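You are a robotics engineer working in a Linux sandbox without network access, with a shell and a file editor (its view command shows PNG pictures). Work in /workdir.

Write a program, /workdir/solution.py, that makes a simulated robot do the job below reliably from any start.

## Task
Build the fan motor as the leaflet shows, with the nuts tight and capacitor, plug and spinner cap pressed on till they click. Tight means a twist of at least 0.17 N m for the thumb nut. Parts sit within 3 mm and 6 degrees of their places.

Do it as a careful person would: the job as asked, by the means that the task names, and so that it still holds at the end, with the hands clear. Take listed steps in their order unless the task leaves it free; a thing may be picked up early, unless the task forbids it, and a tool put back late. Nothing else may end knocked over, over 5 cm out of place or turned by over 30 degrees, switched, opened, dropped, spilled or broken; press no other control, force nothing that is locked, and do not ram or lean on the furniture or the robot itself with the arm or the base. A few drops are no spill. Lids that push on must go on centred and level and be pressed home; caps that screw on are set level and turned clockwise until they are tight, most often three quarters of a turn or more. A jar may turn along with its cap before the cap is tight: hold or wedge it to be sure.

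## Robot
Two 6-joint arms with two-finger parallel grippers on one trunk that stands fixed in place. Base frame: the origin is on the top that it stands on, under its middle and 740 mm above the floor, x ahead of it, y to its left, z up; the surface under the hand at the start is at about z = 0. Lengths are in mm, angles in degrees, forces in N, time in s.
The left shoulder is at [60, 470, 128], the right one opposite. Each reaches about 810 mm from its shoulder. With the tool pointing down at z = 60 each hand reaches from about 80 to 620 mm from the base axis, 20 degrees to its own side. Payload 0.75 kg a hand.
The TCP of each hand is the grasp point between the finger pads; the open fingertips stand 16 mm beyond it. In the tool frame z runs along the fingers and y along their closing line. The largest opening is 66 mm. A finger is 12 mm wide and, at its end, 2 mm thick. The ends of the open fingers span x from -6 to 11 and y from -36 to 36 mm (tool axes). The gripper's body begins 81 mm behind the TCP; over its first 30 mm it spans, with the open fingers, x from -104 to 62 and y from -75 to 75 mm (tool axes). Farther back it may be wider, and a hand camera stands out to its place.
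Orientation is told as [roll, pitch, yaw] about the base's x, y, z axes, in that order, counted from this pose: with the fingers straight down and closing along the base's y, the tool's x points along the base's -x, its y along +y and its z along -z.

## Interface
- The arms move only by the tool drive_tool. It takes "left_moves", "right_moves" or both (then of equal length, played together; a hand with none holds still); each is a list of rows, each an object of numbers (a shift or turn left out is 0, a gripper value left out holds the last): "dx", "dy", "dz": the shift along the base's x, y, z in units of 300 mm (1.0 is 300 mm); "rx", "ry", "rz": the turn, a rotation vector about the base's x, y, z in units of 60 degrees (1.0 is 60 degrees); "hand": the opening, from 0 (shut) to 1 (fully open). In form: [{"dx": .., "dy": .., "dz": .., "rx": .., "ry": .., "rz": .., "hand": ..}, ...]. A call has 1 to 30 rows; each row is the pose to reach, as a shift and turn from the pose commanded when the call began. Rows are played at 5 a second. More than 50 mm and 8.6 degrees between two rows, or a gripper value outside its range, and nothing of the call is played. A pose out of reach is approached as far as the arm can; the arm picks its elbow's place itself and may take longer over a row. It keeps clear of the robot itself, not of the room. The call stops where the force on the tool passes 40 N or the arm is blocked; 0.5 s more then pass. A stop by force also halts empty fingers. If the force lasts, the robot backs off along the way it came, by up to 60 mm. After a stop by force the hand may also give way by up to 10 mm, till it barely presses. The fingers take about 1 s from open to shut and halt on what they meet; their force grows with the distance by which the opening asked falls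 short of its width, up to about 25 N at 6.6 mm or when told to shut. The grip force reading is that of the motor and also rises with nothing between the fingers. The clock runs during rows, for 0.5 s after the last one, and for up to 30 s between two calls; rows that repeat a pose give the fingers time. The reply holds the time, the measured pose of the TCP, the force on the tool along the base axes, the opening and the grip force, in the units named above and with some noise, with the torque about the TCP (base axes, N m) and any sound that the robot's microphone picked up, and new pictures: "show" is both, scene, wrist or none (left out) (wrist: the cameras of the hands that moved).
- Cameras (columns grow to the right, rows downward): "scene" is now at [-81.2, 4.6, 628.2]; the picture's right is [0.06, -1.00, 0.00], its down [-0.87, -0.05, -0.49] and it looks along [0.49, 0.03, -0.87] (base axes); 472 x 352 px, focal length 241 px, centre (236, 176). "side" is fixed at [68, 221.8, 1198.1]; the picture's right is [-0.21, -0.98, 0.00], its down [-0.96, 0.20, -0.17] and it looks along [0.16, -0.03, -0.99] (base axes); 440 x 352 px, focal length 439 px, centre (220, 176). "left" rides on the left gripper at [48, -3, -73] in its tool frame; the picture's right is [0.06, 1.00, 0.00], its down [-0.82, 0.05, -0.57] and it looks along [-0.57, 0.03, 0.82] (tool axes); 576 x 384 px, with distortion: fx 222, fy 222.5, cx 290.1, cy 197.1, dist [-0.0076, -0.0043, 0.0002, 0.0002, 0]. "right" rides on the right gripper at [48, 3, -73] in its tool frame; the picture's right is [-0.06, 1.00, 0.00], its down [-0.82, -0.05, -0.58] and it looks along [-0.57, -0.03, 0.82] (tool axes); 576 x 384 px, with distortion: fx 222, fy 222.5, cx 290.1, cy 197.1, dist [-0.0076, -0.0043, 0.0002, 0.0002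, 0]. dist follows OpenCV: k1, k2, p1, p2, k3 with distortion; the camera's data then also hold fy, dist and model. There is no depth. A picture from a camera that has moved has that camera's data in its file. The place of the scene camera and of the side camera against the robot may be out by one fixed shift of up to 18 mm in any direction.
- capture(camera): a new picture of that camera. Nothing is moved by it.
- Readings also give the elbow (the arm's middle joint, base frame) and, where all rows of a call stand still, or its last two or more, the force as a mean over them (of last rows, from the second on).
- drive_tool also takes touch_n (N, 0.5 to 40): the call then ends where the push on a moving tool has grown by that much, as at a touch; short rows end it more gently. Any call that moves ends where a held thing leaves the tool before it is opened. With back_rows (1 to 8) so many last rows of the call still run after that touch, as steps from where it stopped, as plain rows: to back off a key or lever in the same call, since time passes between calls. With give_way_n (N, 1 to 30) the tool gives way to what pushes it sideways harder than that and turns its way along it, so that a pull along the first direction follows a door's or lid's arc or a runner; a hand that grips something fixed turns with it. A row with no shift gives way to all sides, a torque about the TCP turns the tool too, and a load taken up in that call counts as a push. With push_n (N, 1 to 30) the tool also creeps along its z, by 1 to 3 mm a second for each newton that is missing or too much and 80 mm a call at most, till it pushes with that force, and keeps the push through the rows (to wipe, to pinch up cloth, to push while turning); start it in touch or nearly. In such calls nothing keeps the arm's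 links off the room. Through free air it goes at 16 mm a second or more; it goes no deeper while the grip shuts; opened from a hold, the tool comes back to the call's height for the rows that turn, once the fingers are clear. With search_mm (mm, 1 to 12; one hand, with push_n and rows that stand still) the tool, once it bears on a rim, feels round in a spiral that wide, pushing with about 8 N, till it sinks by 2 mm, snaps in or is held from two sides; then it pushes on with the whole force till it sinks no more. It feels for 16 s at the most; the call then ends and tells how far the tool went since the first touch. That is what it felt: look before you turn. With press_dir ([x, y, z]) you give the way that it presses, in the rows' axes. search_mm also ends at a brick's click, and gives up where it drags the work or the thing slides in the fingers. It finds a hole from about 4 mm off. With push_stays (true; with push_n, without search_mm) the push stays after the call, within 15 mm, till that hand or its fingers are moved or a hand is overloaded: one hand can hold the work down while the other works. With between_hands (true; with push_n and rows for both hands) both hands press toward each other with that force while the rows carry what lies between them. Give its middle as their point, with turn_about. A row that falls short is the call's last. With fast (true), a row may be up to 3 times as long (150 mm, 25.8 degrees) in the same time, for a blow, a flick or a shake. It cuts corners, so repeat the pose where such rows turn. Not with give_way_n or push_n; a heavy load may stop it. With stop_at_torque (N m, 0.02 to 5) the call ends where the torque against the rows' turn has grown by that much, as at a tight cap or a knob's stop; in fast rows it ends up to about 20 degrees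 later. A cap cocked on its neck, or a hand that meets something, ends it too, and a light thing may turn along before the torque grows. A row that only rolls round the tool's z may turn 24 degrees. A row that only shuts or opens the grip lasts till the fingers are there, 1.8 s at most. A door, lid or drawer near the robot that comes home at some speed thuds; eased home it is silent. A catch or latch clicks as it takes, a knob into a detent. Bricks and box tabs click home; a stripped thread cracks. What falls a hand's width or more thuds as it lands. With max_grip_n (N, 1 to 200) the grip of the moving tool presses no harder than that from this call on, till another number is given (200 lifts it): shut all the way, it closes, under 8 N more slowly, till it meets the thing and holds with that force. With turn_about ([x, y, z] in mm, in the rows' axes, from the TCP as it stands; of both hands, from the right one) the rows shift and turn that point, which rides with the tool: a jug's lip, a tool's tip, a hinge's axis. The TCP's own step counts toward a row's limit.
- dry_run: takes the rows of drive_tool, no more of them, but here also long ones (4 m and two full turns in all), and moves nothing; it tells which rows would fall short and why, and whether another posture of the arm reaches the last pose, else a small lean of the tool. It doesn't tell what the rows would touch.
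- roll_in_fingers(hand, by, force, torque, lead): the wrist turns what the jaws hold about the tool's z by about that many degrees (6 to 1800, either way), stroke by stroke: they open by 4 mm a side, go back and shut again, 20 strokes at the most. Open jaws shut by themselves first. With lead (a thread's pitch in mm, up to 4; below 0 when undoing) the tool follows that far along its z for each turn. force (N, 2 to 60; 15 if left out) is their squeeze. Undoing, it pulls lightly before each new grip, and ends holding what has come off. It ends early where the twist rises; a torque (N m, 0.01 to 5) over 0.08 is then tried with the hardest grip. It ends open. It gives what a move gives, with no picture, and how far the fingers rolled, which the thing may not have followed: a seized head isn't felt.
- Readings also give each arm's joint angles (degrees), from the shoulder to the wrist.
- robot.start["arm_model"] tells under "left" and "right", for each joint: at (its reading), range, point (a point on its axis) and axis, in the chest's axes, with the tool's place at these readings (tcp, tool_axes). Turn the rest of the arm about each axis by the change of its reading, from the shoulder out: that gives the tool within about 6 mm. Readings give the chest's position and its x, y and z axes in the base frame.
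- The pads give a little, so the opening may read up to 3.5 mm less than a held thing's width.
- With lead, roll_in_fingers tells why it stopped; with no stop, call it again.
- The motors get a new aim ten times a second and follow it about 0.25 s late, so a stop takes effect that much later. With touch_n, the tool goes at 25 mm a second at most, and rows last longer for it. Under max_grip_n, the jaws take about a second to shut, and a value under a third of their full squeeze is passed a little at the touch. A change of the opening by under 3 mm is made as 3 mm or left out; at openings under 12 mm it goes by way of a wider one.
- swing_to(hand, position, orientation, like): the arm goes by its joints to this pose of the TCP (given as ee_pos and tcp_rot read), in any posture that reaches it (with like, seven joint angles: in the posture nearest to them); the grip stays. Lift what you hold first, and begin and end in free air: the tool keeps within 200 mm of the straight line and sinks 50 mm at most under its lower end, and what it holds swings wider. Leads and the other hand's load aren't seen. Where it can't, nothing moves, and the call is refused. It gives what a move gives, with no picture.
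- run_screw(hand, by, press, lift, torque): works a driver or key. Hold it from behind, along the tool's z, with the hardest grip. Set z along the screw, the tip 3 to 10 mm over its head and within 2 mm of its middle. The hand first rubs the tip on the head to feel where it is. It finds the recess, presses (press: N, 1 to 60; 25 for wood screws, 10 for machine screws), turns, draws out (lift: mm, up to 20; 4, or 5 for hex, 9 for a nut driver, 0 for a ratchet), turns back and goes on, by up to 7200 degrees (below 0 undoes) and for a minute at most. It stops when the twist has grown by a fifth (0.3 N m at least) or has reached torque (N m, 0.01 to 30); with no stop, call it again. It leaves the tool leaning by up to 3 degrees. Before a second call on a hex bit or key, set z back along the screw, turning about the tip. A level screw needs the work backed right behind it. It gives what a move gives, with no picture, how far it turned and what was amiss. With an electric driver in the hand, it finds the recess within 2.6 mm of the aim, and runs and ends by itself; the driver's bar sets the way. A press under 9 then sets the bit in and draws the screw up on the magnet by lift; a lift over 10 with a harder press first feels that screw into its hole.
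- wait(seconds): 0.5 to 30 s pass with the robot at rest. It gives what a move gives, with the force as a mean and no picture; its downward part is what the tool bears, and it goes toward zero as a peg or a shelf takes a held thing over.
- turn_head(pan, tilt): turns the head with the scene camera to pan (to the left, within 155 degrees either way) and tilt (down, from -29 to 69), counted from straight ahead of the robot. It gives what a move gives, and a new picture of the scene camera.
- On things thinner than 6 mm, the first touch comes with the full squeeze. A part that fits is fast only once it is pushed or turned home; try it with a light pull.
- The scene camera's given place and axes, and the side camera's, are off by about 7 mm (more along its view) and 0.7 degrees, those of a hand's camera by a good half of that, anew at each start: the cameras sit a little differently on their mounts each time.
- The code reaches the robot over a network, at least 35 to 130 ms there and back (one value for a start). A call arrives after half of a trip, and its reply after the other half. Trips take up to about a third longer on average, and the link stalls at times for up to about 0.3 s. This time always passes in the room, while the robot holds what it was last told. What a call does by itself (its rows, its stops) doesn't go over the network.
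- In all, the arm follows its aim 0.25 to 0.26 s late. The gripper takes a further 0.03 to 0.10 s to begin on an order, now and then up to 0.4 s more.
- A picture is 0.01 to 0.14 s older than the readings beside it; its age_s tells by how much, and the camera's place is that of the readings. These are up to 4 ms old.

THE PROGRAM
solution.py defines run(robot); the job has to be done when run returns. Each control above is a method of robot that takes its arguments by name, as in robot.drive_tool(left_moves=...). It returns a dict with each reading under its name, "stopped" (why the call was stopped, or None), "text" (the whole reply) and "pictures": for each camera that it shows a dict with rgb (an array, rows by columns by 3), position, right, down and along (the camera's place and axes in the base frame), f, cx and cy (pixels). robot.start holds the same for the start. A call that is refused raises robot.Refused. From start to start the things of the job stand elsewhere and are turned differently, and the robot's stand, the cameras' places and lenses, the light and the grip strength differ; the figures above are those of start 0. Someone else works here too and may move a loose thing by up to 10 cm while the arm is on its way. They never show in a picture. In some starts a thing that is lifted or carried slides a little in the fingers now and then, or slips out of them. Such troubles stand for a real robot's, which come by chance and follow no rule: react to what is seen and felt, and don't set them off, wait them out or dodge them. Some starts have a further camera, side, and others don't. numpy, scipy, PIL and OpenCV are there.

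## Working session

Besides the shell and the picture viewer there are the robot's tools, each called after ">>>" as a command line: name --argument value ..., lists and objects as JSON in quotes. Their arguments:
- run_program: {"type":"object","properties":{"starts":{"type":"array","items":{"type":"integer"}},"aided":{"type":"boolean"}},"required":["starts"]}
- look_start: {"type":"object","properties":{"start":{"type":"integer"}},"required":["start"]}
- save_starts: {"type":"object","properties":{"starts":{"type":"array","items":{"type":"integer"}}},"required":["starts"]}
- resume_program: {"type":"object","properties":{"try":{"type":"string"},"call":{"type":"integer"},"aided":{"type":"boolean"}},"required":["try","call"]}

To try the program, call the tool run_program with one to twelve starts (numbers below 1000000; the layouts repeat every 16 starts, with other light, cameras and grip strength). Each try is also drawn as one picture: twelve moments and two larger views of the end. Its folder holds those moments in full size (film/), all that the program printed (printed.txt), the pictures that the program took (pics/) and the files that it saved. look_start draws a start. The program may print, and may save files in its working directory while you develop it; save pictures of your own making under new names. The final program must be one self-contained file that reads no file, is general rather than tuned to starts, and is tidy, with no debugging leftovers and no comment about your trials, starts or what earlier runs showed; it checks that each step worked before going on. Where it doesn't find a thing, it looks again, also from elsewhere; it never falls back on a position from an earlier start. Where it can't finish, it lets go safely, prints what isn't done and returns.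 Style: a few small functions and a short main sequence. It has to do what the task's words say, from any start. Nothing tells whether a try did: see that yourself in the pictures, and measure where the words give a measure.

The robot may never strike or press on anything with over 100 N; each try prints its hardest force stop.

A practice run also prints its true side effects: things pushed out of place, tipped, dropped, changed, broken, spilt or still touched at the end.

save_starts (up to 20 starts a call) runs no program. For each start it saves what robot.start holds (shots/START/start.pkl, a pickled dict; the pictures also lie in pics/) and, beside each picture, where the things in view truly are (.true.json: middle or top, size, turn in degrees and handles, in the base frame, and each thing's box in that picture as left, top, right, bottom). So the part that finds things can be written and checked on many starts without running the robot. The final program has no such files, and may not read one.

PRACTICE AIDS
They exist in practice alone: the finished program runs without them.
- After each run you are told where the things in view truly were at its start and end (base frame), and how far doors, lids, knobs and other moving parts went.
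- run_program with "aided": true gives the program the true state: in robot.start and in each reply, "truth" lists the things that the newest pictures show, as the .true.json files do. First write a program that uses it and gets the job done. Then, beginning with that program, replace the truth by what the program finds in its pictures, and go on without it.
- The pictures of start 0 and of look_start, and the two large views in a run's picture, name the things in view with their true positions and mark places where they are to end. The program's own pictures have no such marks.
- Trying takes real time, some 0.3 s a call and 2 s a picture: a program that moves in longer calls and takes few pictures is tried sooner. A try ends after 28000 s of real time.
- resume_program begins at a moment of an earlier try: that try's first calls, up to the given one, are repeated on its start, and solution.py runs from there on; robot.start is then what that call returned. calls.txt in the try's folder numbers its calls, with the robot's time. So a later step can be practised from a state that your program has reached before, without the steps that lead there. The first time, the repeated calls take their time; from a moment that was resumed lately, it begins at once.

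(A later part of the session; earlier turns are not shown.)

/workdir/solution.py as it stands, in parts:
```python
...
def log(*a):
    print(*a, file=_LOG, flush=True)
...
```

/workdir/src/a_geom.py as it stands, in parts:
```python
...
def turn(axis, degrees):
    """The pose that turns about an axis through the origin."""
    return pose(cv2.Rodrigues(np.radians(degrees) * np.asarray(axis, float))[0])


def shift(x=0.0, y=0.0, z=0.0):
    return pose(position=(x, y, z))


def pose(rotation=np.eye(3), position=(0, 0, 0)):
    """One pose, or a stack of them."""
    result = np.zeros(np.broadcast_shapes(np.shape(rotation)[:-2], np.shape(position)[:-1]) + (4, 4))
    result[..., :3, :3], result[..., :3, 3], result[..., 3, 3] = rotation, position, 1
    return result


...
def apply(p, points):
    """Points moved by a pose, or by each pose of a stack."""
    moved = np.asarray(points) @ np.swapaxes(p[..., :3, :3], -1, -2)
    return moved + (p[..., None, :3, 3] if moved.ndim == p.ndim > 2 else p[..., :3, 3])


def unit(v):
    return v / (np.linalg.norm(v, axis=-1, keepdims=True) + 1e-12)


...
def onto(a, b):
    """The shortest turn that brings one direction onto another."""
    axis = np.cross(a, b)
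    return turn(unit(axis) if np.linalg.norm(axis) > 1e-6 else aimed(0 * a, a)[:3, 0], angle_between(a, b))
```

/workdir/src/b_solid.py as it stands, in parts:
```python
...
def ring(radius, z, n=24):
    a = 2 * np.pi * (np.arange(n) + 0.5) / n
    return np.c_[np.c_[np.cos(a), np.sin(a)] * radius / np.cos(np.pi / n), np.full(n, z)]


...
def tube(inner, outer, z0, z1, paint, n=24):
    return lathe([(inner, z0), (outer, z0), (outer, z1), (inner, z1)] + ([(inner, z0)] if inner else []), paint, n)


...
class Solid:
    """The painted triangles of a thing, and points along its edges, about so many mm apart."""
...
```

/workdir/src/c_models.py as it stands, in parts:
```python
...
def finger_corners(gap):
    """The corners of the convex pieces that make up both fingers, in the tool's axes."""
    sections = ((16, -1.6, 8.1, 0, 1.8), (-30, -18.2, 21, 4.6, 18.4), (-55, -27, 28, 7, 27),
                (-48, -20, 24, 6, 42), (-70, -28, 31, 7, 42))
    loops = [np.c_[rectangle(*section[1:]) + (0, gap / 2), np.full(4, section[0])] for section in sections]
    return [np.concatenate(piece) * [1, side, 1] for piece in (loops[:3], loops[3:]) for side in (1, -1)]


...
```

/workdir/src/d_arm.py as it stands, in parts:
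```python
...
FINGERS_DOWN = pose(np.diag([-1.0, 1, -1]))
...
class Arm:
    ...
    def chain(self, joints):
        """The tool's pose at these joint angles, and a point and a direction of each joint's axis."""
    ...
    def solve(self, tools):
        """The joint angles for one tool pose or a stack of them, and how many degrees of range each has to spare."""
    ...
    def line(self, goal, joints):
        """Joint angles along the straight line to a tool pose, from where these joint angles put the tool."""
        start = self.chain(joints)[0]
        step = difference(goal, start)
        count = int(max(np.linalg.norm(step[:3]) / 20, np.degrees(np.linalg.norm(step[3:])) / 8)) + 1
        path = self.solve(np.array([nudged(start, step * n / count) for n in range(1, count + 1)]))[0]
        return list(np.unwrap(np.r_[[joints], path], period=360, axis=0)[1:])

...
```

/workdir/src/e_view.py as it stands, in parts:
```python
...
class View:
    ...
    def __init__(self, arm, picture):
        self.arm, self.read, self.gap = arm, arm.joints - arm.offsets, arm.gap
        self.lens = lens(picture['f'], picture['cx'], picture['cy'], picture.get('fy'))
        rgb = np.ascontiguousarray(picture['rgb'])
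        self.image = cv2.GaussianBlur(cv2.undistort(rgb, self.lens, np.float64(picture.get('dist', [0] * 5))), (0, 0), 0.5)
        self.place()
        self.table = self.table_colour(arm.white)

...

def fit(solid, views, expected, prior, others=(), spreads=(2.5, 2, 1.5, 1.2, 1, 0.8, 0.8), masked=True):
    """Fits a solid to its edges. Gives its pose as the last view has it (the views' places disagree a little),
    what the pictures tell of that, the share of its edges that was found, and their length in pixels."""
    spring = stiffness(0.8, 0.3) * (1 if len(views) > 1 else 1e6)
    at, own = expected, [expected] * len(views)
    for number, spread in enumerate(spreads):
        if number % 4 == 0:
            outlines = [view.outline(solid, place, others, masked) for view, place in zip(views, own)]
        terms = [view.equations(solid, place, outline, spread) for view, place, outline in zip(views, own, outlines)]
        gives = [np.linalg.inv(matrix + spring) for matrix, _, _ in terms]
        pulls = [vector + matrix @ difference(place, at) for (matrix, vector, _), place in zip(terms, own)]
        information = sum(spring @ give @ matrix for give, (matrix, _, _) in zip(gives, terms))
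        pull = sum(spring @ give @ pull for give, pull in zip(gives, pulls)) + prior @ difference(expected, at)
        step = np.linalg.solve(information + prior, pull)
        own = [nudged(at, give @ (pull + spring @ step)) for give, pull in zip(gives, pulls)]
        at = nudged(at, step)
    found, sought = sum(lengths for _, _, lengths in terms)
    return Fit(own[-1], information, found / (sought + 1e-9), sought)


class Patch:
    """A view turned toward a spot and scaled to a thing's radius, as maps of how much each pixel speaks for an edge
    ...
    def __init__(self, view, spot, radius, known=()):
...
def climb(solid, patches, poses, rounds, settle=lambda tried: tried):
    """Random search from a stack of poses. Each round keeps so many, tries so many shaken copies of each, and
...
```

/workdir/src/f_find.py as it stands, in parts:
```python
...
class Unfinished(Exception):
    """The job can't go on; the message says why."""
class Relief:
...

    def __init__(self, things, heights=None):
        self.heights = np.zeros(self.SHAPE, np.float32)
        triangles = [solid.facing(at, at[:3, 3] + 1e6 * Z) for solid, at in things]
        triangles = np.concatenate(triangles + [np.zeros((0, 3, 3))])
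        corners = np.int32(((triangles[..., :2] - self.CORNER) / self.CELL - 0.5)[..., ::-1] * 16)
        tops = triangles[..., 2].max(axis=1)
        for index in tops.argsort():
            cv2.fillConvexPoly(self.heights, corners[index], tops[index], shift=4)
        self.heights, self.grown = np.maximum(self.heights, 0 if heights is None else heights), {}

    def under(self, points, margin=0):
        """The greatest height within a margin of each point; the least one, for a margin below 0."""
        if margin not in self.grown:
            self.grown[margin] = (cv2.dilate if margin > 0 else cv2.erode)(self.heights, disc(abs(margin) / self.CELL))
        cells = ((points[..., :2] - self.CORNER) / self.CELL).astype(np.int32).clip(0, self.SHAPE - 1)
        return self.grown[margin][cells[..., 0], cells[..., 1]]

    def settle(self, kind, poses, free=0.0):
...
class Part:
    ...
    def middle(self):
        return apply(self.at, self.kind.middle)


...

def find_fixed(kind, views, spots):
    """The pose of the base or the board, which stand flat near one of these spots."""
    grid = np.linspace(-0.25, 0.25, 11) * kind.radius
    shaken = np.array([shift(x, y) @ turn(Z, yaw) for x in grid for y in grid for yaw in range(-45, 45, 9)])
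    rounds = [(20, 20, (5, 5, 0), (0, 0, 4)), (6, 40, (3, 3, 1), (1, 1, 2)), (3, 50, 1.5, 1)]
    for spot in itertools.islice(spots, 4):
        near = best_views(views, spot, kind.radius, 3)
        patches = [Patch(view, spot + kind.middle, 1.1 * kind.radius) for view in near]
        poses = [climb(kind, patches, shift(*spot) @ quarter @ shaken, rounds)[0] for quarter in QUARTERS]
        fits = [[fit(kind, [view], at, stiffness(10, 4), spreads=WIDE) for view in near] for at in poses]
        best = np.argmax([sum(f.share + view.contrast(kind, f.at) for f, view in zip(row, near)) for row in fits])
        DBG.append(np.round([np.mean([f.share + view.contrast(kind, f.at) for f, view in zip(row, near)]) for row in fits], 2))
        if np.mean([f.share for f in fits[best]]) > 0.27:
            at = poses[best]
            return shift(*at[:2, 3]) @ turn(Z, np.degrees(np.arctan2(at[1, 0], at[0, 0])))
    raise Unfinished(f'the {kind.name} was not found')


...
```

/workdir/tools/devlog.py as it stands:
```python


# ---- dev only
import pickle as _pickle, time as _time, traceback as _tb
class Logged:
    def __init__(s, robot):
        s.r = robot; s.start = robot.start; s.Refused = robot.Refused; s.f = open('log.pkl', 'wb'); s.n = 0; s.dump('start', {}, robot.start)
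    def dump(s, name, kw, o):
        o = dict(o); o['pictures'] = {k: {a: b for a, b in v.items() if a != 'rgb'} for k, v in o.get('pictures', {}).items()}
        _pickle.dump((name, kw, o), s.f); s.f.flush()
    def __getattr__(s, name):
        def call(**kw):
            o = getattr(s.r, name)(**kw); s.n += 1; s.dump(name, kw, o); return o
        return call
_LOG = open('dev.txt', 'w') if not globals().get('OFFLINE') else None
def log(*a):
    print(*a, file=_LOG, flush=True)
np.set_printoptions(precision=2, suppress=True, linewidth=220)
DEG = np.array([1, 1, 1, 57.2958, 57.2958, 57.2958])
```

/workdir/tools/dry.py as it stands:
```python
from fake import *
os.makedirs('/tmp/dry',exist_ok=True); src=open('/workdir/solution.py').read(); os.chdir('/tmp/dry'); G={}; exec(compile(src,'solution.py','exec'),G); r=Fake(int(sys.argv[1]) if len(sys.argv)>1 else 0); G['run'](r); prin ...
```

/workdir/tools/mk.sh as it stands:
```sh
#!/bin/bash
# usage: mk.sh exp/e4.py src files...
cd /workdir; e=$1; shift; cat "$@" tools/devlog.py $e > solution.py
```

```bash
cd /workdir; cat > src/h_plan.py <<'E'


# ---------------------------------------------------------------- grips, and room for the hand

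TIP = 16
APPROACH = 36
SPARE_OPENING = 10
YAWS = np.array([turn(Z, yaw) for yaw in range(0, 360, 30)])
MAST = Solid(tube(0, 34, 0, 700, 'black'), 50), np.eye(4)

Grips = collections.namedtuple('Grips', 'holds widths leans costs')


def pinch(height, width, depths, heading=0, radius=0, cost=0.0, reach=135, middle=3.25):
    """Grips on a point of a thing, closing along its y turned by a heading. The fingertips go by each of the depths
    beyond the point, and the hand leans by up to so many degrees from the thing's axis."""
    point = turn(Z, heading) @ shift(0, radius, height)
    return [(point @ turn(Y, lean) @ half @ FINGERS_DOWN @ shift(-middle, 0, depth - TIP), width, abs(lean), cost + 0.4 * n)
            for lean in np.arange(-reach, reach + 1, 7.5) for half in QUARTERS[::2] for n, depth in enumerate(depths)]


def grips(*pinches):
    return Grips(*map(np.array, zip(*itertools.chain(*pinches))))


POLE_GRIPS = grips(pinch(44.5, 13.2, (3,), 90), pinch(44.5, 27.6, (3, -1), cost=0.5))
GRIPS = {
    BEARING: grips(pinch(5.5, 30, (2.7, 1))),
    YOKE: grips(pinch(17, 27.2, (8,), -45, 53.6, reach=30)),
    RED_POLE: POLE_GRIPS,
    YELLOW_POLE: POLE_GRIPS,
    ROTOR: grips(pinch(128, 8, (8,), reach=30), pinch(62, 9.8, (5,), cost=1)),
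    SPACER: grips(pinch(7, 18, (3, 1))),
    SHIELD: grips(pinch(32, 39.8, (6,), reach=15)),
    NUT: grips(pinch(9.5, 23, (3.5, 1), middle=1)),
    PLUG: grips(pinch(20, 24, (4, 1, -1.5), 90), pinch(20, 11.6, (4,), cost=0.3)),
    CAPACITOR: grips(pinch(21, 38, (5, 2, 0), 90), pinch(21, 15.6, (5,), cost=0.3)),
    COLLAR: grips(pinch(5.5, 22, (2.8, 1))),
    IMPELLER: grips(pinch(22, 40.6, (3.5,), -105, reach=15)),
    CAP: grips(pinch(8, 26, (4, 1))),
}


def hand_shape():
    """Points on the hand, each with the way it goes as the hand opens, grouped by the margin in mm that they need."""
    def skin(corners, step):
        loops = corners.reshape(-1, 4, 3)
        loops = np.concatenate([np.linspace(a, b, int(abs(a[0, 2] - b[0, 2]) / step) + 2) for a, b in zip(loops, loops[1:])])
        return np.concatenate([loops, (loops + np.roll(loops, 1, axis=1)) / 2]).reshape(-1, 3)
    fingers = np.concatenate([skin(corners, 7) for corners in finger_corners(0.01)])
    ways = np.sign(fingers) * Y / 2
    body = np.mgrid[-104:62:14j, -75:75:13j, -81:-80].reshape(3, -1).T
    body = body[(np.abs(body[:, 0]) < 45) | (np.abs(body[:, 1]) < 40)]
    body = np.concatenate([body, ring(14, -72, 6) + 48 * X, body[::3] - 45 * Z] + [ring(50, z, 10) for z in (-160, -200, -240)])
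    low = fingers[:, 2] > -10
    return [(1.5, fingers[low], ways[low]), (3, fingers[~low], ways[~low]), (6, body, 0 * body)]


HAND = hand_shape()


def costs(arm, tools, openings, relief):
    """How awkward each of these tool poses is; infinite where it is out of reach or the hand has no room."""
    shape = tools.shape[:-2]
    tools, openings = tools.reshape(-1, 4, 4), np.broadcast_to(openings, shape).ravel()
    joints, spare = arm.solve(tools)
    spare = np.minimum(spare, arm.solve(tools @ shift(z=-APPROACH))[1])
    total = (14 - spare).clip(0) / 10 + np.abs(joints - arm.joints).max(axis=1) / 400 + np.abs(joints[:, 3]) / 200
    total[(spare < 2) | (tools[:, 2, 2] > -0.5)] = np.inf
    for margin, points, ways in HAND:
        fine = np.flatnonzero(np.isfinite(total))
        for chunk in np.array_split(fine, len(fine) // 400 + 1):
            spots = apply(tools[chunk], points + ways * openings[chunk, None, None])
            for factor, cost in ((0, np.inf), (1, 4), (2, 0.6), (4, 0.25)):
                clash = np.any(relief.under(spots, margin * factor) + margin / 2 > spots[..., 2], axis=-1)
                total[chunk[clash]] += cost
    return total.reshape(shape)


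def route(arm, goal, relief, load):
    """Joint angles along a low and short way to a tool pose that keeps the hand and its load clear of things."""
    points = np.concatenate([points + ways * arm.gap for _, points, ways in HAND] + [load])
    ends, best = (arm.tool, goal), (np.inf, None)
    for detour, height, pull in sorted((height + 2 * pull, height, pull) for height in range(0, 360, 30) for pull in (0, 30, 90)):
        vias = [shift(*pull * unit((arm.shoulder - end[:3, 3]) * [1, 1, 0]) + max(height - end[2, 3], 0) * Z) @ end for end in ends]
        joints, spare = arm.solve(np.array(vias))
        if detour / 100 > best[0] or (spare.min() < 0 < detour) or (0 < height <= min(end[2, 3] for end in ends)):
            continue
        up = arm.line(vias[0], arm.joints)
        count = int(max(np.abs(joints[1] - up[-1]).max() / 5, np.linalg.norm(vias[0] - vias[1]) / 15)) + 2
        path = up + list(np.linspace(up[-1], joints[1], count)) + arm.line(goal, joints[1])
        spots = apply(np.array([arm.chain(angles)[0] for angles in path]), points)
        cost = detour / 100 + sum(weight * np.any(relief.under(spots, margin) + margin > spots[..., 2], axis=1).sum()
                                  for margin, weight in ((0, 30), (6, 3), (13.5, 0.5)))
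        best = min(best, (cost, path), key=lambda pair: pair[0])
    return best[1]


def levelled(kind, at, standing):
    """A thing turned as little as it takes to stand, or else to lie, on a flat top under its middle."""
    down = -at[2, :3]
    rests = [-rest[2, :3] * sign for rest in kind.rests for sign in (1, -1)]
    rests = [-Z] if standing else [-Z, Z, unit(down * [1, 1, 0])] if kind.round else rests
    turned = onto(at[:3, :3] @ max(rests, key=lambda rest: rest @ down), -Z) @ pose(at[:3, :3])
    return shift(*-apply(turned, kind.middle)[:2], -apply(turned, kind.hull)[:, 2].min()) @ turned


def free_spots(arms, relief, radius, near):
    """Poses on flat tops with room for a thing of this radius that these arms reach, and what each costs."""
    flat = (relief.heights < 12.5) & (cv2.dilate(relief.heights, None) == cv2.erode(relief.heights, None))
    grid = np.mgrid[110:440:6, -150:440:6, :1].reshape(3, -1).T * 1.0
    room = cv2.distanceTransform(np.uint8(flat), cv2.DIST_L2, 5)[relief.cells(grid)] * relief.CELL - radius
    cost = np.where(room > 3, (45 - room).clip(0) / 20, np.inf) + np.linalg.norm(grid - near, axis=1) / 300
    for arm in arms:
        reach = np.linalg.norm((grid - arm.shoulder)[:, :2], axis=1)
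        cost += ((reach - 520).clip(0) / 50) ** 2 + (260 - reach).clip(0) / 30
    chosen = []
    while len(chosen) < 10 and np.isfinite(cost.min()):
        spot = grid[cost.argmin()]
        chosen.append((shift(*spot[:2], relief.under(spot)), cost.min()))
        cost[np.linalg.norm(grid - spot, axis=1) < 35] = np.inf
    if not chosen:
        raise Unfinished('there is no free spot to put a part down')
    return map(np.array, zip(*chosen))
E
python3 - <<'E'
p='/workdir/src/f_find.py'; s=open(p).read()
s=s.replace('''        cells = ((points[..., :2] - self.CORNER) / self.CELL).astype(np.int32).clip(0, self.SHAPE - 1)
        return self.grown[margin][cells[..., 0], cells[..., 1]]
''','''        return self.grown[margin][self.cells(points)]

    def cells(self, points):
        return tuple(((points[..., n] - self.CORNER[n]) / self.CELL).astype(np.int32).clip(0, self.SHAPE[n] - 1) for n in (0, 1))
''')
s=s.replace("def __init__(self, things, heights=None):","def __init__(self, things, heights=0):").replace("np.maximum(self.heights, 0 if heights is None else heights)","np.maximum(self.heights, heights)")
s=s.replace('''def find_fixed(''','''def track(kind, views, starts, mm, degrees, prior, known):
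    """The fit of a thing that is expected within so many mm and degrees of one of these poses."""
    patches = [Patch(view, apply(starts[0], kind.middle), kind.radius + mm, known) for view in views]
    rounds = [(12, 240 // min(len(starts), 12), mm, degrees), (8, 20, mm / 2, degrees / 2), (3, 30, mm / 4, degrees / 4)]
    found = climb(kind, patches, starts, rounds)[0]
    nearest = min(starts, key=lambda start: np.linalg.norm(apply(start, kind.hull) - apply(found, kind.hull)))
    fits = [fit(kind, views, nearest, prior, known, (2.5, 2, 1.5, 1.2, 1, 0.8, 0.8), start) for start in (nearest, found)]
    return max(fits, key=lambda fitted: fitted.share)


def find_fixed(''')
open(p,'w').write(s)
p='/workdir/src/e_view.py'; s=open(p).read()
s=s.replace("spreads=(2.5, 2, 1.5, 1.2, 1, 0.8, 0.8), masked=True):","spreads=(2.5, 2, 1.5, 1.2, 1, 0.8, 0.8), start=None, masked=True):")
s=s.replace("    at, own = expected, [expected] * len(views)\n","    at = expected if start is None else start\n    own = [at] * len(views)\n")
open(p,'w').write(s)
E
```

```text
(no output)
```

```bash
cd /workdir; tools/mk.sh exp/e6.py
```

```text
(no output)
```

>>> run_program --starts '[0,1,2,5,7,9,10,11,12,13,14,15]'

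```text
start 0: the program ran to its end; ended at 287 s after 74 calls; force stops 0; side effects: none; picture: runs/007_start0/film.png
truly, at the start (base frame, mm): motor bearing middle [335.0, -163.0, 17.0], turned -141.0 degrees; stator yoke middle [187.0, 283.0, 13.0], turned 146.0 degrees; red wound pole middle [444.0, 149.0, 26.0], turned -32.0 degrees; yellow wound pole middle [318.0, -324.0, 26.0], turned -176.0 degrees; red wound pole middle [172.0, -84.0, 26.0], turned -23.0 degrees; yellow wound pole middle [159.0, 16.0, 26.0], turned 40.0 degrees; rotor middle [487.0, -215.0, 71.0], turned 118.0 degrees; brass spacer middle [252.0, 72.0, 17.0], turned 73.0 degrees; motor bearing middle [415.0, 72.0, 5.0], turned 11.0 degrees; front end shield middle [401.0, 283.0, 19.0], turned 63.0 degrees; drive collar middle [480.0, -298.0, 5.0], turned -21.0 degrees; fan impeller middle [407.0, 558.0, 13.0], turned 11.0 degrees; thumb nut middle [171.0, 77.0, 8.0], turned 36.0 degrees; thumb nut middle [249.0, 137.0, 18.0], turned 157.0 degrees; thumb nut middle [138.0, 135.0, 8.0], turned -25.0 degrees; thumb nut middle [203.0, 134.0, 8.0], turned 96.0 degrees
truly, at the end (base frame, mm): motor bearing middle [335.0, -163.0, 17.0], turned -141.0 degrees; stator yoke middle [187.0, 283.0, 13.0], turned 146.0 degrees; red wound pole middle [444.0, 149.0, 26.0], turned -32.0 degrees; yellow wound pole middle [318.0, -324.0, 26.0], turned -176.0 degrees; red wound pole middle [172.0, -84.0, 26.0], turned -23.0 degrees; yellow wound pole middle [159.0, 16.0, 26.0], turned 40.0 degrees; rotor middle [487.0, -215.0, 71.0], turned 118.0 degrees; brass spacer middle [252.0, 72.0, 17.0], turned 73.0 degrees; motor bearing middle [415.0, 72.0, 5.0], turned 11.0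 degrees; front end shield middle [413.0, 359.0, 19.0], turned 66.0 degrees; drive collar middle [480.0, -298.0, 5.0], turned -21.0 degrees; fan impeller middle [407.0, 558.0, 13.0], turned 11.0 degrees; thumb nut middle [171.0, 77.0, 8.0], turned 36.0 degrees; thumb nut middle [249.0, 137.0, 18.0], turned 157.0 degrees; thumb nut middle [138.0, 135.0, 8.0], turned -25.0 degrees; thumb nut middle [203.0, 134.0, 8.0], turned 96.0 degrees
calls 74 cpu 42 missing []

start 1: the program ran to its end; ended at 277 s after 74 calls; force stops 0; side effects: none; picture: runs/007_start1/film.png
truly, at the start (base frame, mm): motor bearing middle [453.0, 52.0, 5.0], turned -93.0 degrees; stator yoke middle [159.0, 297.0, 13.0], turned -92.0 degrees; red wound pole middle [313.0, -189.0, 38.0], turned -152.0 degrees; yellow wound pole middle [450.0, -309.0, 26.0], turned 37.0 degrees; red wound pole middle [240.0, -20.0, 38.0], turned 100.0 degrees; yellow wound pole middle [162.0, -23.0, 26.0], turned 40.0 degrees; rotor middle [280.0, -322.0, 71.0], turned 124.0 degrees; brass spacer middle [381.0, -109.0, 19.0], turned 175.0 degrees; motor bearing middle [407.0, 155.0, 10.0], turned -31.0 degrees; front end shield middle [401.0, 288.0, 19.0], turned 72.0 degrees; drive collar middle [332.0, 17.0, 5.0], turned -173.0 degrees; fan impeller middle [341.0, 508.0, 13.0], turned -12.0 degrees; thumb nut middle [463.0, -95.0, 8.0], turned 78.0 degrees; thumb nut middle [160.0, 125.0, 8.0], turned 56.0 degrees; thumb nut middle [186.0, -175.0, 8.0], turned -20.0 degrees; thumb nut middle [163.0, -247.0, 8.0], turned -37.0 degrees
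truly, at the end (base frame, mm): motor bearing middle [453.0, 52.0, 5.0], turned -93.0 degrees; stator yoke middle [159.0, 297.0, 13.0], turned -92.0 degrees; red wound pole middle [313.0, -189.0, 38.0], turned -152.0 degrees; yellow wound pole middle [450.0, -309.0, 26.0], turned 37.0 degrees; red wound pole middle [240.0, -20.0, 38.0], turned 100.0 degrees; yellow wound pole middle [162.0, -23.0, 26.0], turned 40.0 degrees; rotor middle [280.0, -322.0, 71.0], turned 124.0 degrees; brass spacer middle [381.0, -109.0, 19.0], turned 175.0 degrees; motor bearing middle [407.0, 155.0, 10.0], turned -31.0 degrees; front end shield middle [423.0, 360.0, 19.0], turned 69.0 degrees; drive collar middle [332.0, 17.0, 5.0], turned -173.0 degrees; fan impeller middle [341.0, 508.0, 13.0], turned -12.0 degrees; thumb nut middle [463.0, -95.0, 8.0], turned 78.0 degrees; thumb nut middle [160.0, 125.0, 8.0], turned 56.0 degrees; thumb nut middle [186.0, -175.0, 8.0], turned -20.0 degrees; thumb nut middle [163.0, -247.0, 8.0], turned -37.0 degrees
calls 74 cpu 57 missing []

start 2: the program ran to its end; ended at 306 s after 80 calls; force stops 0; side effects: none; picture: runs/007_start2/film.png
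truly, at the start (base frame, mm): motor bearing middle [115.0, -12.0, 5.0], turned -37.0 degrees; stator yoke middle [80.0, 277.0, 13.0], turned -37.0 degrees; red wound pole middle [138.0, 231.0, 14.0], turned 2.0 degrees; yellow wound pole middle [254.0, -242.0, 38.0], turned -19.0 degrees; red wound pole middle [286.0, -79.0, 38.0], turned 82.0 degrees; yellow wound pole middle [358.0, -270.0, 38.0], turned -81.0 degrees; rotor middle [114.0, -253.0, 71.0], turned 136.0 degrees; brass spacer middle [385.0, 67.0, 7.0], turned -124.0 degrees; motor bearing middle [335.0, 85.0, 15.0], turned 21.0 degrees; front end shield middle [287.0, 313.0, 19.0], turned 123.0 degrees; drive collar middle [58.0, 86.0, 5.0], turned 6.0 degrees; fan impeller middle [247.0, 515.0, 13.0], turned -110.0 degrees; thumb nut middle [307.0, -228.0, 20.0], turned 79.0 degrees; thumb nut middle [339.0, -361.0, 8.0], turned 168.0 degrees; thumb nut middle [84.0, -133.0, 8.0], turned 20.0 degrees; thumb nut middle [221.0, -343.0, 10.0], turned 45.0 degrees
truly, at the end (base frame, mm): motor bearing middle [115.0, -12.0, 5.0], turned -37.0 degrees; stator yoke middle [80.0, 277.0, 13.0], turned -37.0 degrees; red wound pole middle [138.0, 231.0, 14.0], turned 2.0 degrees; yellow wound pole middle [254.0, -242.0, 38.0], turned -19.0 degrees; red wound pole middle [286.0, -79.0, 38.0], turned 82.0 degrees; yellow wound pole middle [358.0, -270.0, 38.0], turned -81.0 degrees; rotor middle [114.0, -253.0, 71.0], turned 136.0 degrees; brass spacer middle [385.0, 67.0, 7.0], turned -124.0 degrees; motor bearing middle [335.0, 85.0, 15.0], turned 21.0 degrees; front end shield middle [287.0, 313.0, 19.0], turned 123.0 degrees; drive collar middle [58.0, 86.0, 5.0], turned 6.0 degrees; fan impeller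 middle [247.0, 515.0, 13.0], turned -110.0 degrees; thumb nut middle [307.0, -228.0, 20.0], turned 79.0 degrees; thumb nut middle [339.0, -361.0, 8.0], turned 168.0 degrees; thumb nut middle [84.0, -133.0, 8.0], turned 20.0 degrees; thumb nut middle [221.0, -343.0, 10.0], turned 45.0 degrees
calls 80 cpu 48 missing []

start 5: the program ran to its end; ended at 308 s after 78 calls; force stops 0; side effects: none; picture: runs/007_start5/film.png
truly, at the start (base frame, mm): motor bearing middle [389.0, 261.0, 15.0], turned 169.0 degrees; stator yoke middle [122.0, 252.0, 13.0], turned -79.0 degrees; red wound pole middle [179.0, 148.0, 26.0], turned 102.0 degrees; yellow wound pole middle [457.0, -164.0, 26.0], turned 45.0 degrees; red wound pole middle [378.0, -203.0, 26.0], turned 93.0 degrees; yellow wound pole middle [308.0, -194.0, 26.0], turned -80.0 degrees; rotor middle [424.0, 39.0, 83.0], turned 104.0 degrees; brass spacer middle [429.0, 119.0, 7.0], turned 102.0 degrees; motor bearing middle [319.0, 81.0, 17.0], turned 66.0 degrees; front end shield middle [334.0, 429.0, 19.0], turned -87.0 degrees; fan impeller middle [332.0, 623.0, 13.0], turned -93.0 degrees; thumb nut middle [143.0, 24.0, 8.0], turned 54.0 degrees; thumb nut middle [286.0, -94.0, 20.0], turned -45.0 degrees; thumb nut middle [138.0, -64.0, 8.0], turned -2.0 degrees; thumb nut middle [447.0, -105.0, 8.0], turned -11.0 degrees; fan capacitor middle [419.0, 170.0, 8.0], turned -171.0 degrees
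truly, at the end (base frame, mm): motor bearing middle [389.0, 261.0, 15.0], turned 169.0 degrees; stator yoke middle [122.0, 252.0, 13.0], turned -79.0 degrees; red wound pole middle [179.0, 148.0, 26.0], turned 102.0 degrees; yellow wound pole middle [457.0, -164.0, 26.0], turned 45.0 degrees; red wound pole middle [378.0, -203.0, 26.0], turned 93.0 degrees; yellow wound pole middle [308.0, -194.0, 26.0], turned -80.0 degrees; rotor middle [424.0, 39.0, 83.0], turned 104.0 degrees; brass spacer middle [429.0, 119.0, 7.0], turned 102.0 degrees; motor bearing middle [319.0, 81.0, 17.0], turned 66.0 degrees; front end shield middle [334.0, 429.0, 19.0], turned -87.0 degrees; fan impeller middle [332.0, 623.0, 13.0], turned -93.0 degrees; thumb nut middle [143.0, 24.0, 8.0], turned 54.0 degrees; thumb nut middle [286.0, -94.0, 20.0], turned -45.0 degrees; thumb nut middle [138.0, -64.0, 8.0], turned -2.0 degrees; thumb nut middle [447.0, -105.0, 8.0], turned -11.0 degrees; fan capacitor middle [419.0, 170.0, 8.0], turned -171.0 degrees
calls 78 cpu 52 missing ['bearing', 'drive collar']

start 7: the program ran to its end; ended at 231 s after 60 calls; force stops 0; side effects: none; picture: runs/007_start7/film.png
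truly, at the start (base frame, mm): motor bearing middle [186.0, 153.0, 5.0], turned -165.0 degrees; stator yoke middle [189.0, 313.0, 13.0], turned 5.0 degrees; red wound pole middle [176.0, -234.0, 26.0], turned 148.0 degrees; yellow wound pole middle [241.0, -126.0, 38.0], turned -90.0 degrees; red wound pole middle [264.0, 33.0, 26.0], turned 80.0 degrees; yellow wound pole middle [317.0, -219.0, 38.0], turned -127.0 degrees; rotor middle [110.0, -28.0, 21.0], turned -85.0 degrees; brass spacer middle [142.0, -134.0, 7.0], turned -139.0 degrees; motor bearing middle [232.0, -196.0, 17.0], turned 42.0 degrees; front end shield middle [351.0, 312.0, 19.0], turned 36.0 degrees; drive collar middle [228.0, 172.0, 11.0], turned -92.0 degrees; fan impeller middle [351.0, 557.0, 13.0], turned 132.0 degrees; thumb nut middle [166.0, 94.0, 8.0], turned -40.0 degrees; thumb nut middle [359.0, -136.0, 20.0], turned 61.0 degrees; thumb nut middle [432.0, -326.0, 8.0], turned 171.0 degrees; thumb nut middle [450.0, -25.0, 8.0], turned -56.0 degrees
truly, at the end (base frame, mm): motor bearing middle [186.0, 153.0, 5.0], turned -165.0 degrees; stator yoke middle [189.0, 313.0, 13.0], turned 5.0 degrees; red wound pole middle [160.0, -324.0, 26.0], turned 148.0 degrees; yellow wound pole middle [241.0, -126.0, 38.0], turned -90.0 degrees; red wound pole middle [264.0, 33.0, 26.0], turned 80.0 degrees; yellow wound pole middle [317.0, -219.0, 38.0], turned -127.0 degrees; rotor middle [110.0, -28.0, 21.0], turned -85.0 degrees; brass spacer middle [142.0, -134.0, 7.0], turned -139.0 degrees; motor bearing middle [232.0, -196.0, 17.0], turned 42.0 degrees; front end shield middle [351.0, 312.0, 19.0], turned 36.0 degrees; drive collar middle [228.0, 172.0, 11.0], turned -92.0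 degrees; fan impeller middle [351.0, 557.0, 13.0], turned 132.0 degrees; thumb nut middle [166.0, 94.0, 8.0], turned -40.0 degrees; thumb nut middle [359.0, -136.0, 20.0], turned 61.0 degrees; thumb nut middle [432.0, -326.0, 8.0], turned 171.0 degrees; thumb nut middle [450.0, -25.0, 8.0], turned -56.0 degrees
calls 60 cpu 47 missing ['red pole', 'drive collar']

start 9: the program ran to its end; ended at 274 s after 70 calls; force stops 0; side effects: none; picture: runs/007_start9/film.png
truly, at the start (base frame, mm): motor bearing middle [136.0, 124.0, 5.0], turned -156.0 degrees; stator yoke middle [231.0, 319.0, 13.0], turned -96.0 degrees; red wound pole middle [175.0, -20.0, 38.0], turned 104.0 degrees; yellow wound pole middle [148.0, 75.0, 26.0], turned -1.0 degrees; red wound pole middle [411.0, 169.0, 26.0], turned 40.0 degrees; yellow wound pole middle [107.0, -286.0, 14.0], turned -112.0 degrees; rotor middle [98.0, -164.0, 71.0], turned 27.0 degrees; brass spacer middle [256.0, 101.0, 17.0], turned 51.0 degrees; motor bearing middle [206.0, 105.0, 5.0], turned 8.0 degrees; front end shield middle [371.0, 311.0, 19.0], turned -78.0 degrees; drive collar middle [453.0, -239.0, 5.0], turned -58.0 degrees; fan impeller middle [265.0, 537.0, 13.0], turned -118.0 degrees; thumb nut middle [491.0, -138.0, 8.0], turned 125.0 degrees; thumb nut middle [291.0, -89.0, 20.0], turned 122.0 degrees; thumb nut middle [357.0, -336.0, 8.0], turned -167.0 degrees; thumb nut middle [343.0, -235.0, 20.0], turned 152.0 degrees
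truly, at the end (base frame, mm): motor bearing middle [136.0, 124.0, 5.0], turned -156.0 degrees; stator yoke middle [231.0, 319.0, 13.0], turned -96.0 degrees; red wound pole middle [175.0, -20.0, 38.0], turned 104.0 degrees; yellow wound pole middle [148.0, 75.0, 26.0], turned -1.0 degrees; red wound pole middle [411.0, 169.0, 26.0], turned 40.0 degrees; yellow wound pole middle [107.0, -286.0, 14.0], turned -112.0 degrees; rotor middle [98.0, -164.0, 71.0], turned 27.0 degrees; brass spacer middle [256.0, 101.0, 17.0], turned 51.0 degrees; motor bearing middle [206.0, 105.0, 5.0], turned 8.0 degrees; front end shield middle [371.0, 311.0, 19.0], turned -78.0 degrees; drive collar middle [453.0, -239.0, 5.0], turned -58.0 degrees; fan impeller middle [265.0, 537.0, 13.0], turned -118.0 degrees; thumb nut middle [491.0, -138.0, 8.0], turned 125.0 degrees; thumb nut middle [291.0, -89.0, 20.0], turned 122.0 degrees; thumb nut middle [357.0, -336.0, 8.0], turned -167.0 degrees; thumb nut middle [343.0, -235.0, 20.0], turned 152.0 degrees
calls 70 cpu 47 missing []

start 10: the program ran to its end; ended at 305 s after 82 calls; force stops 1, the hardest at 49 N; side effects: none; picture: runs/007_start10/film.png
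truly, at the start (base frame, mm): motor bearing middle [358.0, 267.0, 5.0], turned 146.0 degrees; stator yoke middle [149.0, 260.0, 13.0], turned -101.0 degrees; red wound pole middle [234.0, 38.0, 26.0], turned 25.0 degrees; yellow wound pole middle [449.0, -80.0, 26.0], turned -39.0 degrees; red wound pole middle [413.0, 61.0, 26.0], turned -106.0 degrees; yellow wound pole middle [459.0, -270.0, 26.0], turned 87.0 degrees; rotor middle [360.0, -300.0, 71.0], turned -77.0 degrees; brass spacer middle [287.0, -173.0, 19.0], turned -22.0 degrees; motor bearing middle [574.0, -226.0, 5.0], turned 80.0 degrees; front end shield middle [315.0, 374.0, 19.0], turned 176.0 degrees; drive collar middle [116.0, 77.0, 5.0], turned 173.0 degrees; fan impeller middle [288.0, 594.0, 13.0], turned 3.0 degrees; thumb nut middle [374.0, -210.0, 20.0], turned 83.0 degrees; thumb nut middle [172.0, -150.0, 11.0], turned -94.0 degrees; thumb nut middle [341.0, -145.0, 20.0], turned -68.0 degrees; thumb nut middle [201.0, 126.0, 8.0], turned -152.0 degrees
truly, at the end (base frame, mm): motor bearing middle [358.0, 267.0, 5.0], turned 146.0 degrees; stator yoke middle [149.0, 260.0, 13.0], turned -101.0 degrees; red wound pole middle [234.0, 38.0, 26.0], turned 25.0 degrees; yellow wound pole middle [449.0, -80.0, 26.0], turned -39.0 degrees; red wound pole middle [413.0, 61.0, 26.0], turned -106.0 degrees; yellow wound pole middle [459.0, -270.0, 26.0], turned 87.0 degrees; rotor middle [360.0, -300.0, 71.0], turned -77.0 degrees; brass spacer middle [287.0, -173.0, 19.0], turned -22.0 degrees; motor bearing middle [574.0, -226.0, 5.0], turned 80.0 degrees; front end shield middle [280.0, 414.0, 19.0], turned 176.0 degrees; drive collar middle [116.0, 77.0, 5.0], turned 173.0 degrees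; fan impeller middle [288.0, 594.0, 13.0], turned 3.0 degrees; thumb nut middle [374.0, -210.0, 20.0], turned 83.0 degrees; thumb nut middle [172.0, -150.0, 11.0], turned -94.0 degrees; thumb nut middle [341.0, -145.0, 20.0], turned -68.0 degrees; thumb nut middle [201.0, 126.0, 8.0], turned -152.0 degrees
calls 82 cpu 53 missing ['thumb nut']

start 11: the program ran to its end; ended at 275 s after 71 calls; force stops 0; side effects: none; picture: runs/007_start11/film.png
truly, at the start (base frame, mm): motor bearing middle [338.0, -182.0, 17.0], turned 2.0 degrees; stator yoke middle [221.0, 330.0, 13.0], turned -123.0 degrees; red wound pole middle [463.0, -255.0, 26.0], turned -110.0 degrees; yellow wound pole middle [210.0, -78.0, 26.0], turned -172.0 degrees; red wound pole middle [229.0, -8.0, 26.0], turned 77.0 degrees; yellow wound pole middle [214.0, 75.0, 26.0], turned -89.0 degrees; rotor middle [131.0, -191.0, 21.0], turned 93.0 degrees; brass spacer middle [463.0, 100.0, 7.0], turned 108.0 degrees; motor bearing middle [376.0, -266.0, 5.0], turned 48.0 degrees; front end shield middle [443.0, 313.0, 19.0], turned 83.0 degrees; drive collar middle [179.0, 202.0, 5.0], turned 11.0 degrees; fan impeller middle [381.0, 532.0, 13.0], turned -11.0 degrees; thumb nut middle [342.0, -90.0, 20.0], turned -87.0 degrees; thumb nut middle [245.0, 216.0, 8.0], turned -64.0 degrees; thumb nut middle [195.0, -125.0, 8.0], turned 100.0 degrees; thumb nut middle [424.0, -140.0, 20.0], turned 105.0 degrees
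truly, at the end (base frame, mm): motor bearing middle [338.0, -182.0, 17.0], turned 2.0 degrees; stator yoke middle [221.0, 330.0, 13.0], turned -123.0 degrees; red wound pole middle [463.0, -255.0, 26.0], turned -110.0 degrees; yellow wound pole middle [210.0, -78.0, 26.0], turned -172.0 degrees; red wound pole middle [229.0, -8.0, 26.0], turned 77.0 degrees; yellow wound pole middle [214.0, 75.0, 26.0], turned -89.0 degrees; rotor middle [131.0, -191.0, 21.0], turned 93.0 degrees; motor bearing middle [376.0, -266.0, 5.0], turned 48.0 degrees; front end shield middle [443.0, 313.0, 19.0], turned 83.0 degrees; drive collar middle [179.0, 202.0, 5.0], turned 11.0 degrees; fan impeller middle [381.0, 532.0, 13.0], turned -11.0 degrees; thumb nut middle [342.0, -90.0, 20.0], turned -87.0 degrees; thumb nut middle [245.0, 216.0, 8.0], turned -64.0 degrees; thumb nut middle [195.0, -125.0, 8.0], turned 100.0 degrees; thumb nut middle [424.0, -140.0, 20.0], turned 105.0 degrees; fan capacitor middle [369.0, 44.0, 20.0], turned 85.0 degrees
calls 71 cpu 47 missing ['rotor']

start 12: the program crashed; ended at 90 s after 24 calls; force stops 0; side effects: none; picture: runs/007_start12/film.png
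truly, at the start (base frame, mm): motor bearing middle [441.0, 128.0, 5.0], turned -25.0 degrees; stator yoke middle [119.0, 278.0, 13.0], turned -16.0 degrees; red wound pole middle [215.0, 49.0, 26.0], turned 168.0 degrees; yellow wound pole middle [200.0, -123.0, 38.0], turned 39.0 degrees; red wound pole middle [134.0, -186.0, 14.0], turned -118.0 degrees; yellow wound pole middle [366.0, 33.0, 26.0], turned 18.0 degrees; rotor middle [457.0, -126.0, 71.0], turned 69.0 degrees; brass spacer middle [161.0, 163.0, 7.0], turned -125.0 degrees; motor bearing middle [344.0, -138.0, 17.0], turned 91.0 degrees; front end shield middle [409.0, 302.0, 19.0], turned -70.0 degrees; drive collar middle [418.0, -76.0, 17.0], turned -88.0 degrees; fan impeller middle [411.0, 524.0, 13.0], turned 53.0 degrees; thumb nut middle [268.0, 275.0, 8.0], turned 99.0 degrees; thumb nut middle [135.0, 22.0, 8.0], turned -94.0 degrees; thumb nut middle [132.0, -158.0, 8.0], turned 77.0 degrees; thumb nut middle [339.0, -285.0, 20.0], turned 96.0 degrees
truly, at the end (base frame, mm): motor bearing middle [441.0, 128.0, 5.0], turned -25.0 degrees; stator yoke middle [119.0, 278.0, 13.0], turned -16.0 degrees; red wound pole middle [215.0, 49.0, 26.0], turned 168.0 degrees; yellow wound pole middle [200.0, -123.0, 38.0], turned 39.0 degrees; red wound pole middle [134.0, -186.0, 14.0], turned -118.0 degrees; yellow wound pole middle [366.0, 33.0, 26.0], turned 18.0 degrees; rotor middle [457.0, -126.0, 71.0], turned 69.0 degrees; brass spacer middle [161.0, 163.0, 7.0], turned -125.0 degrees; motor bearing middle [344.0, -138.0, 17.0], turned 91.0 degrees; front end shield middle [409.0, 302.0, 19.0], turned -70.0 degrees; drive collar middle [418.0, -76.0, 17.0], turned -88.0 degrees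; fan impeller middle [411.0, 524.0, 13.0], turned 53.0 degrees; thumb nut middle [268.0, 275.0, 8.0], turned 99.0 degrees; thumb nut middle [135.0, 22.0, 8.0], turned -94.0 degrees; thumb nut middle [132.0, -158.0, 8.0], turned 77.0 degrees; thumb nut middle [339.0, -285.0, 20.0], turned 96.0 degrees
Traceback (most recent call last):
  File "solution.py", line 1342, in run
    bench.survey()
    ~~~~~~~~~~~~^^
  File "solution.py", line 1242, in survey
    self.fixed = Calibration(self.arms, views).places
                 ~~~~~~~~~~~^^^^^^^^^^^^^^^^^^
  File "solution.py", line 976, in __init__
    self.first[kind] = self.places[kind] = find_fixed(kind, own, hints.spots(paints, 0, radius))
                                           ~~~~~~~~~~^^^^^^^^^^^^^^^^^^^^^^^^^^^^^^^^^^^^^^^^^^^
  File "solution.py", line 952, in find_fixed
    raise Unfinished(f'the {kind.name} was not found')
<run_path>.Unfinished: the base was not found

start 13: the program ran to its end; ended at 264 s after 69 calls; force stops 0; side effects: none; picture: runs/007_start13/film.png
truly, at the start (base frame, mm): motor bearing middle [262.0, -206.0, 17.0], turned 76.0 degrees; stator yoke middle [123.0, 304.0, 13.0], turned -92.0 degrees; red wound pole middle [137.0, -22.0, 26.0], turned -89.0 degrees; yellow wound pole middle [435.0, -95.0, 38.0], turned -32.0 degrees; red wound pole middle [346.0, -181.0, 38.0], turned 93.0 degrees; yellow wound pole middle [342.0, -8.0, 38.0], turned -93.0 degrees; rotor middle [493.0, -267.0, 71.0], turned 34.0 degrees; brass spacer middle [367.0, -235.0, 19.0], turned 38.0 degrees; motor bearing middle [190.0, 130.0, 5.0], turned 53.0 degrees; front end shield middle [403.0, 333.0, 19.0], turned 86.0 degrees; drive collar middle [97.0, -163.0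, 5.0], turned 113.0 degrees; fan impeller middle [480.0, 534.0, 13.0], turned 94.0 degrees; thumb nut middle [461.0, 122.0, 8.0], turned 25.0 degrees; thumb nut middle [166.0, -70.0, 8.0], turned -81.0 degrees; thumb nut middle [233.0, -292.0, 8.0], turned 10.0 degrees; thumb nut middle [286.0, -296.0, 8.0], turned 171.0 degrees
truly, at the end (base frame, mm): motor bearing middle [262.0, -206.0, 17.0], turned 76.0 degrees; stator yoke middle [123.0, 304.0, 13.0], turned -92.0 degrees; red wound pole middle [137.0, -22.0, 26.0], turned -89.0 degrees; yellow wound pole middle [484.0, -114.0, 14.0], turned -27.0 degrees; red wound pole middle [346.0, -181.0, 38.0], turned 93.0 degrees; yellow wound pole middle [342.0, -8.0, 38.0], turned -93.0 degrees; rotor middle [493.0, -267.0, 71.0], turned 34.0 degrees; brass spacer middle [367.0, -235.0, 19.0], turned 38.0 degrees; motor bearing middle [190.0, 130.0, 5.0], turned 53.0 degrees; front end shield middle [403.0, 333.0, 19.0], turned 86.0 degrees; drive collar middle [97.0, -163.0, 5.0], turned 113.0 degrees; fan impeller middle [480.0, 534.0, 13.0], turned 94.0 degrees; thumb nut middle [461.0, 122.0, 8.0], turned 25.0 degrees; thumb nut middle [166.0, -70.0, 8.0], turned -81.0 degrees; thumb nut middle [233.0, -292.0, 8.0], turned 10.0 degrees; thumb nut middle [286.0, -296.0, 8.0], turned 171.0 degrees
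calls 69 cpu 46 missing []

start 14: the program ran to its end; ended at 303 s after 76 calls; force stops 0; side effects: none; picture: runs/007_start14/film.png
truly, at the start (base frame, mm): motor bearing middle [242.0, -313.0, 12.0], turned -45.0 degrees; stator yoke middle [181.0, 287.0, 13.0], turned -152.0 degrees; red wound pole middle [147.0, -104.0, 14.0], turned -169.0 degrees; yellow wound pole middle [522.0, -279.0, 26.0], turned -33.0 degrees; red wound pole middle [203.0, -36.0, 14.0], turned -64.0 degrees; yellow wound pole middle [402.0, -56.0, 38.0], turned 155.0 degrees; rotor middle [370.0, -376.0, 71.0], turned 93.0 degrees; motor bearing middle [255.0, 20.0, 5.0], turned -163.0 degrees; front end shield middle [486.0, 333.0, 19.0], turned 81.0 degrees; drive collar middle [392.0, -161.0, 17.0], turned -172.0 degrees; fan impeller middle [296.0, 492.0, 13.0], turned -6.0 degrees; thumb nut middle [203.0, -236.0, 8.0], turned 97.0 degrees; thumb nut middle [196.0, -175.0, 8.0], turned -93.0 degrees; thumb nut middle [182.0, 107.0, 8.0], turned 134.0 degrees; thumb nut middle [318.0, -58.0, 20.0], turned -156.0 degrees; fan capacitor middle [303.0, -170.0, 20.0], turned 95.0 degrees
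truly, at the end (base frame, mm): motor bearing middle [242.0, -313.0, 12.0], turned -45.0 degrees; stator yoke middle [181.0, 287.0, 13.0], turned -152.0 degrees; red wound pole middle [147.0, -104.0, 14.0], turned -169.0 degrees; yellow wound pole middle [522.0, -279.0, 26.0], turned -33.0 degrees; red wound pole middle [203.0, -36.0, 14.0], turned -64.0 degrees; yellow wound pole middle [402.0, -56.0, 38.0], turned 155.0 degrees; rotor middle [370.0, -376.0, 71.0], turned 93.0 degrees; brass spacer middle [184.0, 59.0, 7.0], turned -172.0 degrees; motor bearing middle [255.0, 20.0, 5.0], turned -163.0 degrees; front end shield middle [486.0, 333.0, 19.0], turned 81.0 degrees; drive collar middle [392.0, -161.0, 17.0], turned -172.0 degrees; fan impeller middle [296.0, 492.0, 13.0], turned -6.0 degrees; thumb nut middle [203.0, -236.0, 8.0], turned 97.0 degrees; thumb nut middle [196.0, -175.0, 8.0], turned -93.0 degrees; thumb nut middle [182.0, 107.0, 8.0], turned 134.0 degrees; thumb nut middle [318.0, -58.0, 20.0], turned -156.0 degrees
calls 76 cpu 51 missing []

start 15: the program ran to its end; ended at 312 s after 81 calls; force stops 0; side effects: none; picture: runs/007_start15/film.png
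truly, at the start (base frame, mm): motor bearing middle [52.0, 141.0, 5.0], turned 74.0 degrees; stator yoke middle [358.0, 409.0, 13.0], turned 113.0 degrees; red wound pole middle [462.0, 64.0, 14.0], turned -89.0 degrees; yellow wound pole middle [255.0, -235.0, 14.0], turned 65.0 degrees; red wound pole middle [311.0, -236.0, 26.0], turned -18.0 degrees; yellow wound pole middle [282.0, -123.0, 38.0], turned 65.0 degrees; rotor middle [481.0, -39.0, 71.0], turned 97.0 degrees; brass spacer middle [154.0, -21.0, 7.0], turned -170.0 degrees; motor bearing middle [580.0, -132.0, 5.0], turned 138.0 degrees; front end shield middle [106.0, 258.0, 19.0], turned -177.0 degrees; drive collar middle [245.0, 291.0, 15.0], turned 152.0 degrees; fan impeller middle [386.0, 619.0, 13.0], turned 114.0 degrees; thumb nut middle [205.0, 158.0, 8.0], turned 69.0 degrees; thumb nut middle [406.0, 231.0, 8.0], turned -171.0 degrees; thumb nut middle [214.0, 87.0, 20.0], turned -13.0 degrees; thumb nut middle [288.0, -1.0, 20.0], turned -163.0 degrees
truly, at the end (base frame, mm): motor bearing middle [52.0, 141.0, 5.0], turned 74.0 degrees; stator yoke middle [358.0, 409.0, 13.0], turned 113.0 degrees; red wound pole middle [462.0, 64.0, 14.0], turned -89.0 degrees; yellow wound pole middle [255.0, -235.0, 14.0], turned 65.0 degrees; red wound pole middle [311.0, -236.0, 26.0], turned -18.0 degrees; yellow wound pole middle [282.0, -123.0, 38.0], turned 65.0 degrees; rotor middle [481.0, -39.0, 71.0], turned 97.0 degrees; brass spacer middle [154.0, -21.0, 7.0], turned -170.0 degrees; motor bearing middle [580.0, -132.0, 5.0], turned 138.0 degrees; front end shield middle [106.0, 258.0, 19.0], turned -177.0 degrees; drive collar middle [245.0, 291.0, 15.0], turned 152.0 degrees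; fan impeller middle [386.0, 619.0, 13.0], turned 114.0 degrees; thumb nut middle [205.0, 158.0, 8.0], turned 69.0 degrees; thumb nut middle [406.0, 231.0, 8.0], turned -171.0 degrees; thumb nut middle [214.0, 87.0, 20.0], turned -13.0 degrees; thumb nut middle [288.0, -1.0, 20.0], turned -163.0 degrees
calls 81 cpu 54 missing []
```

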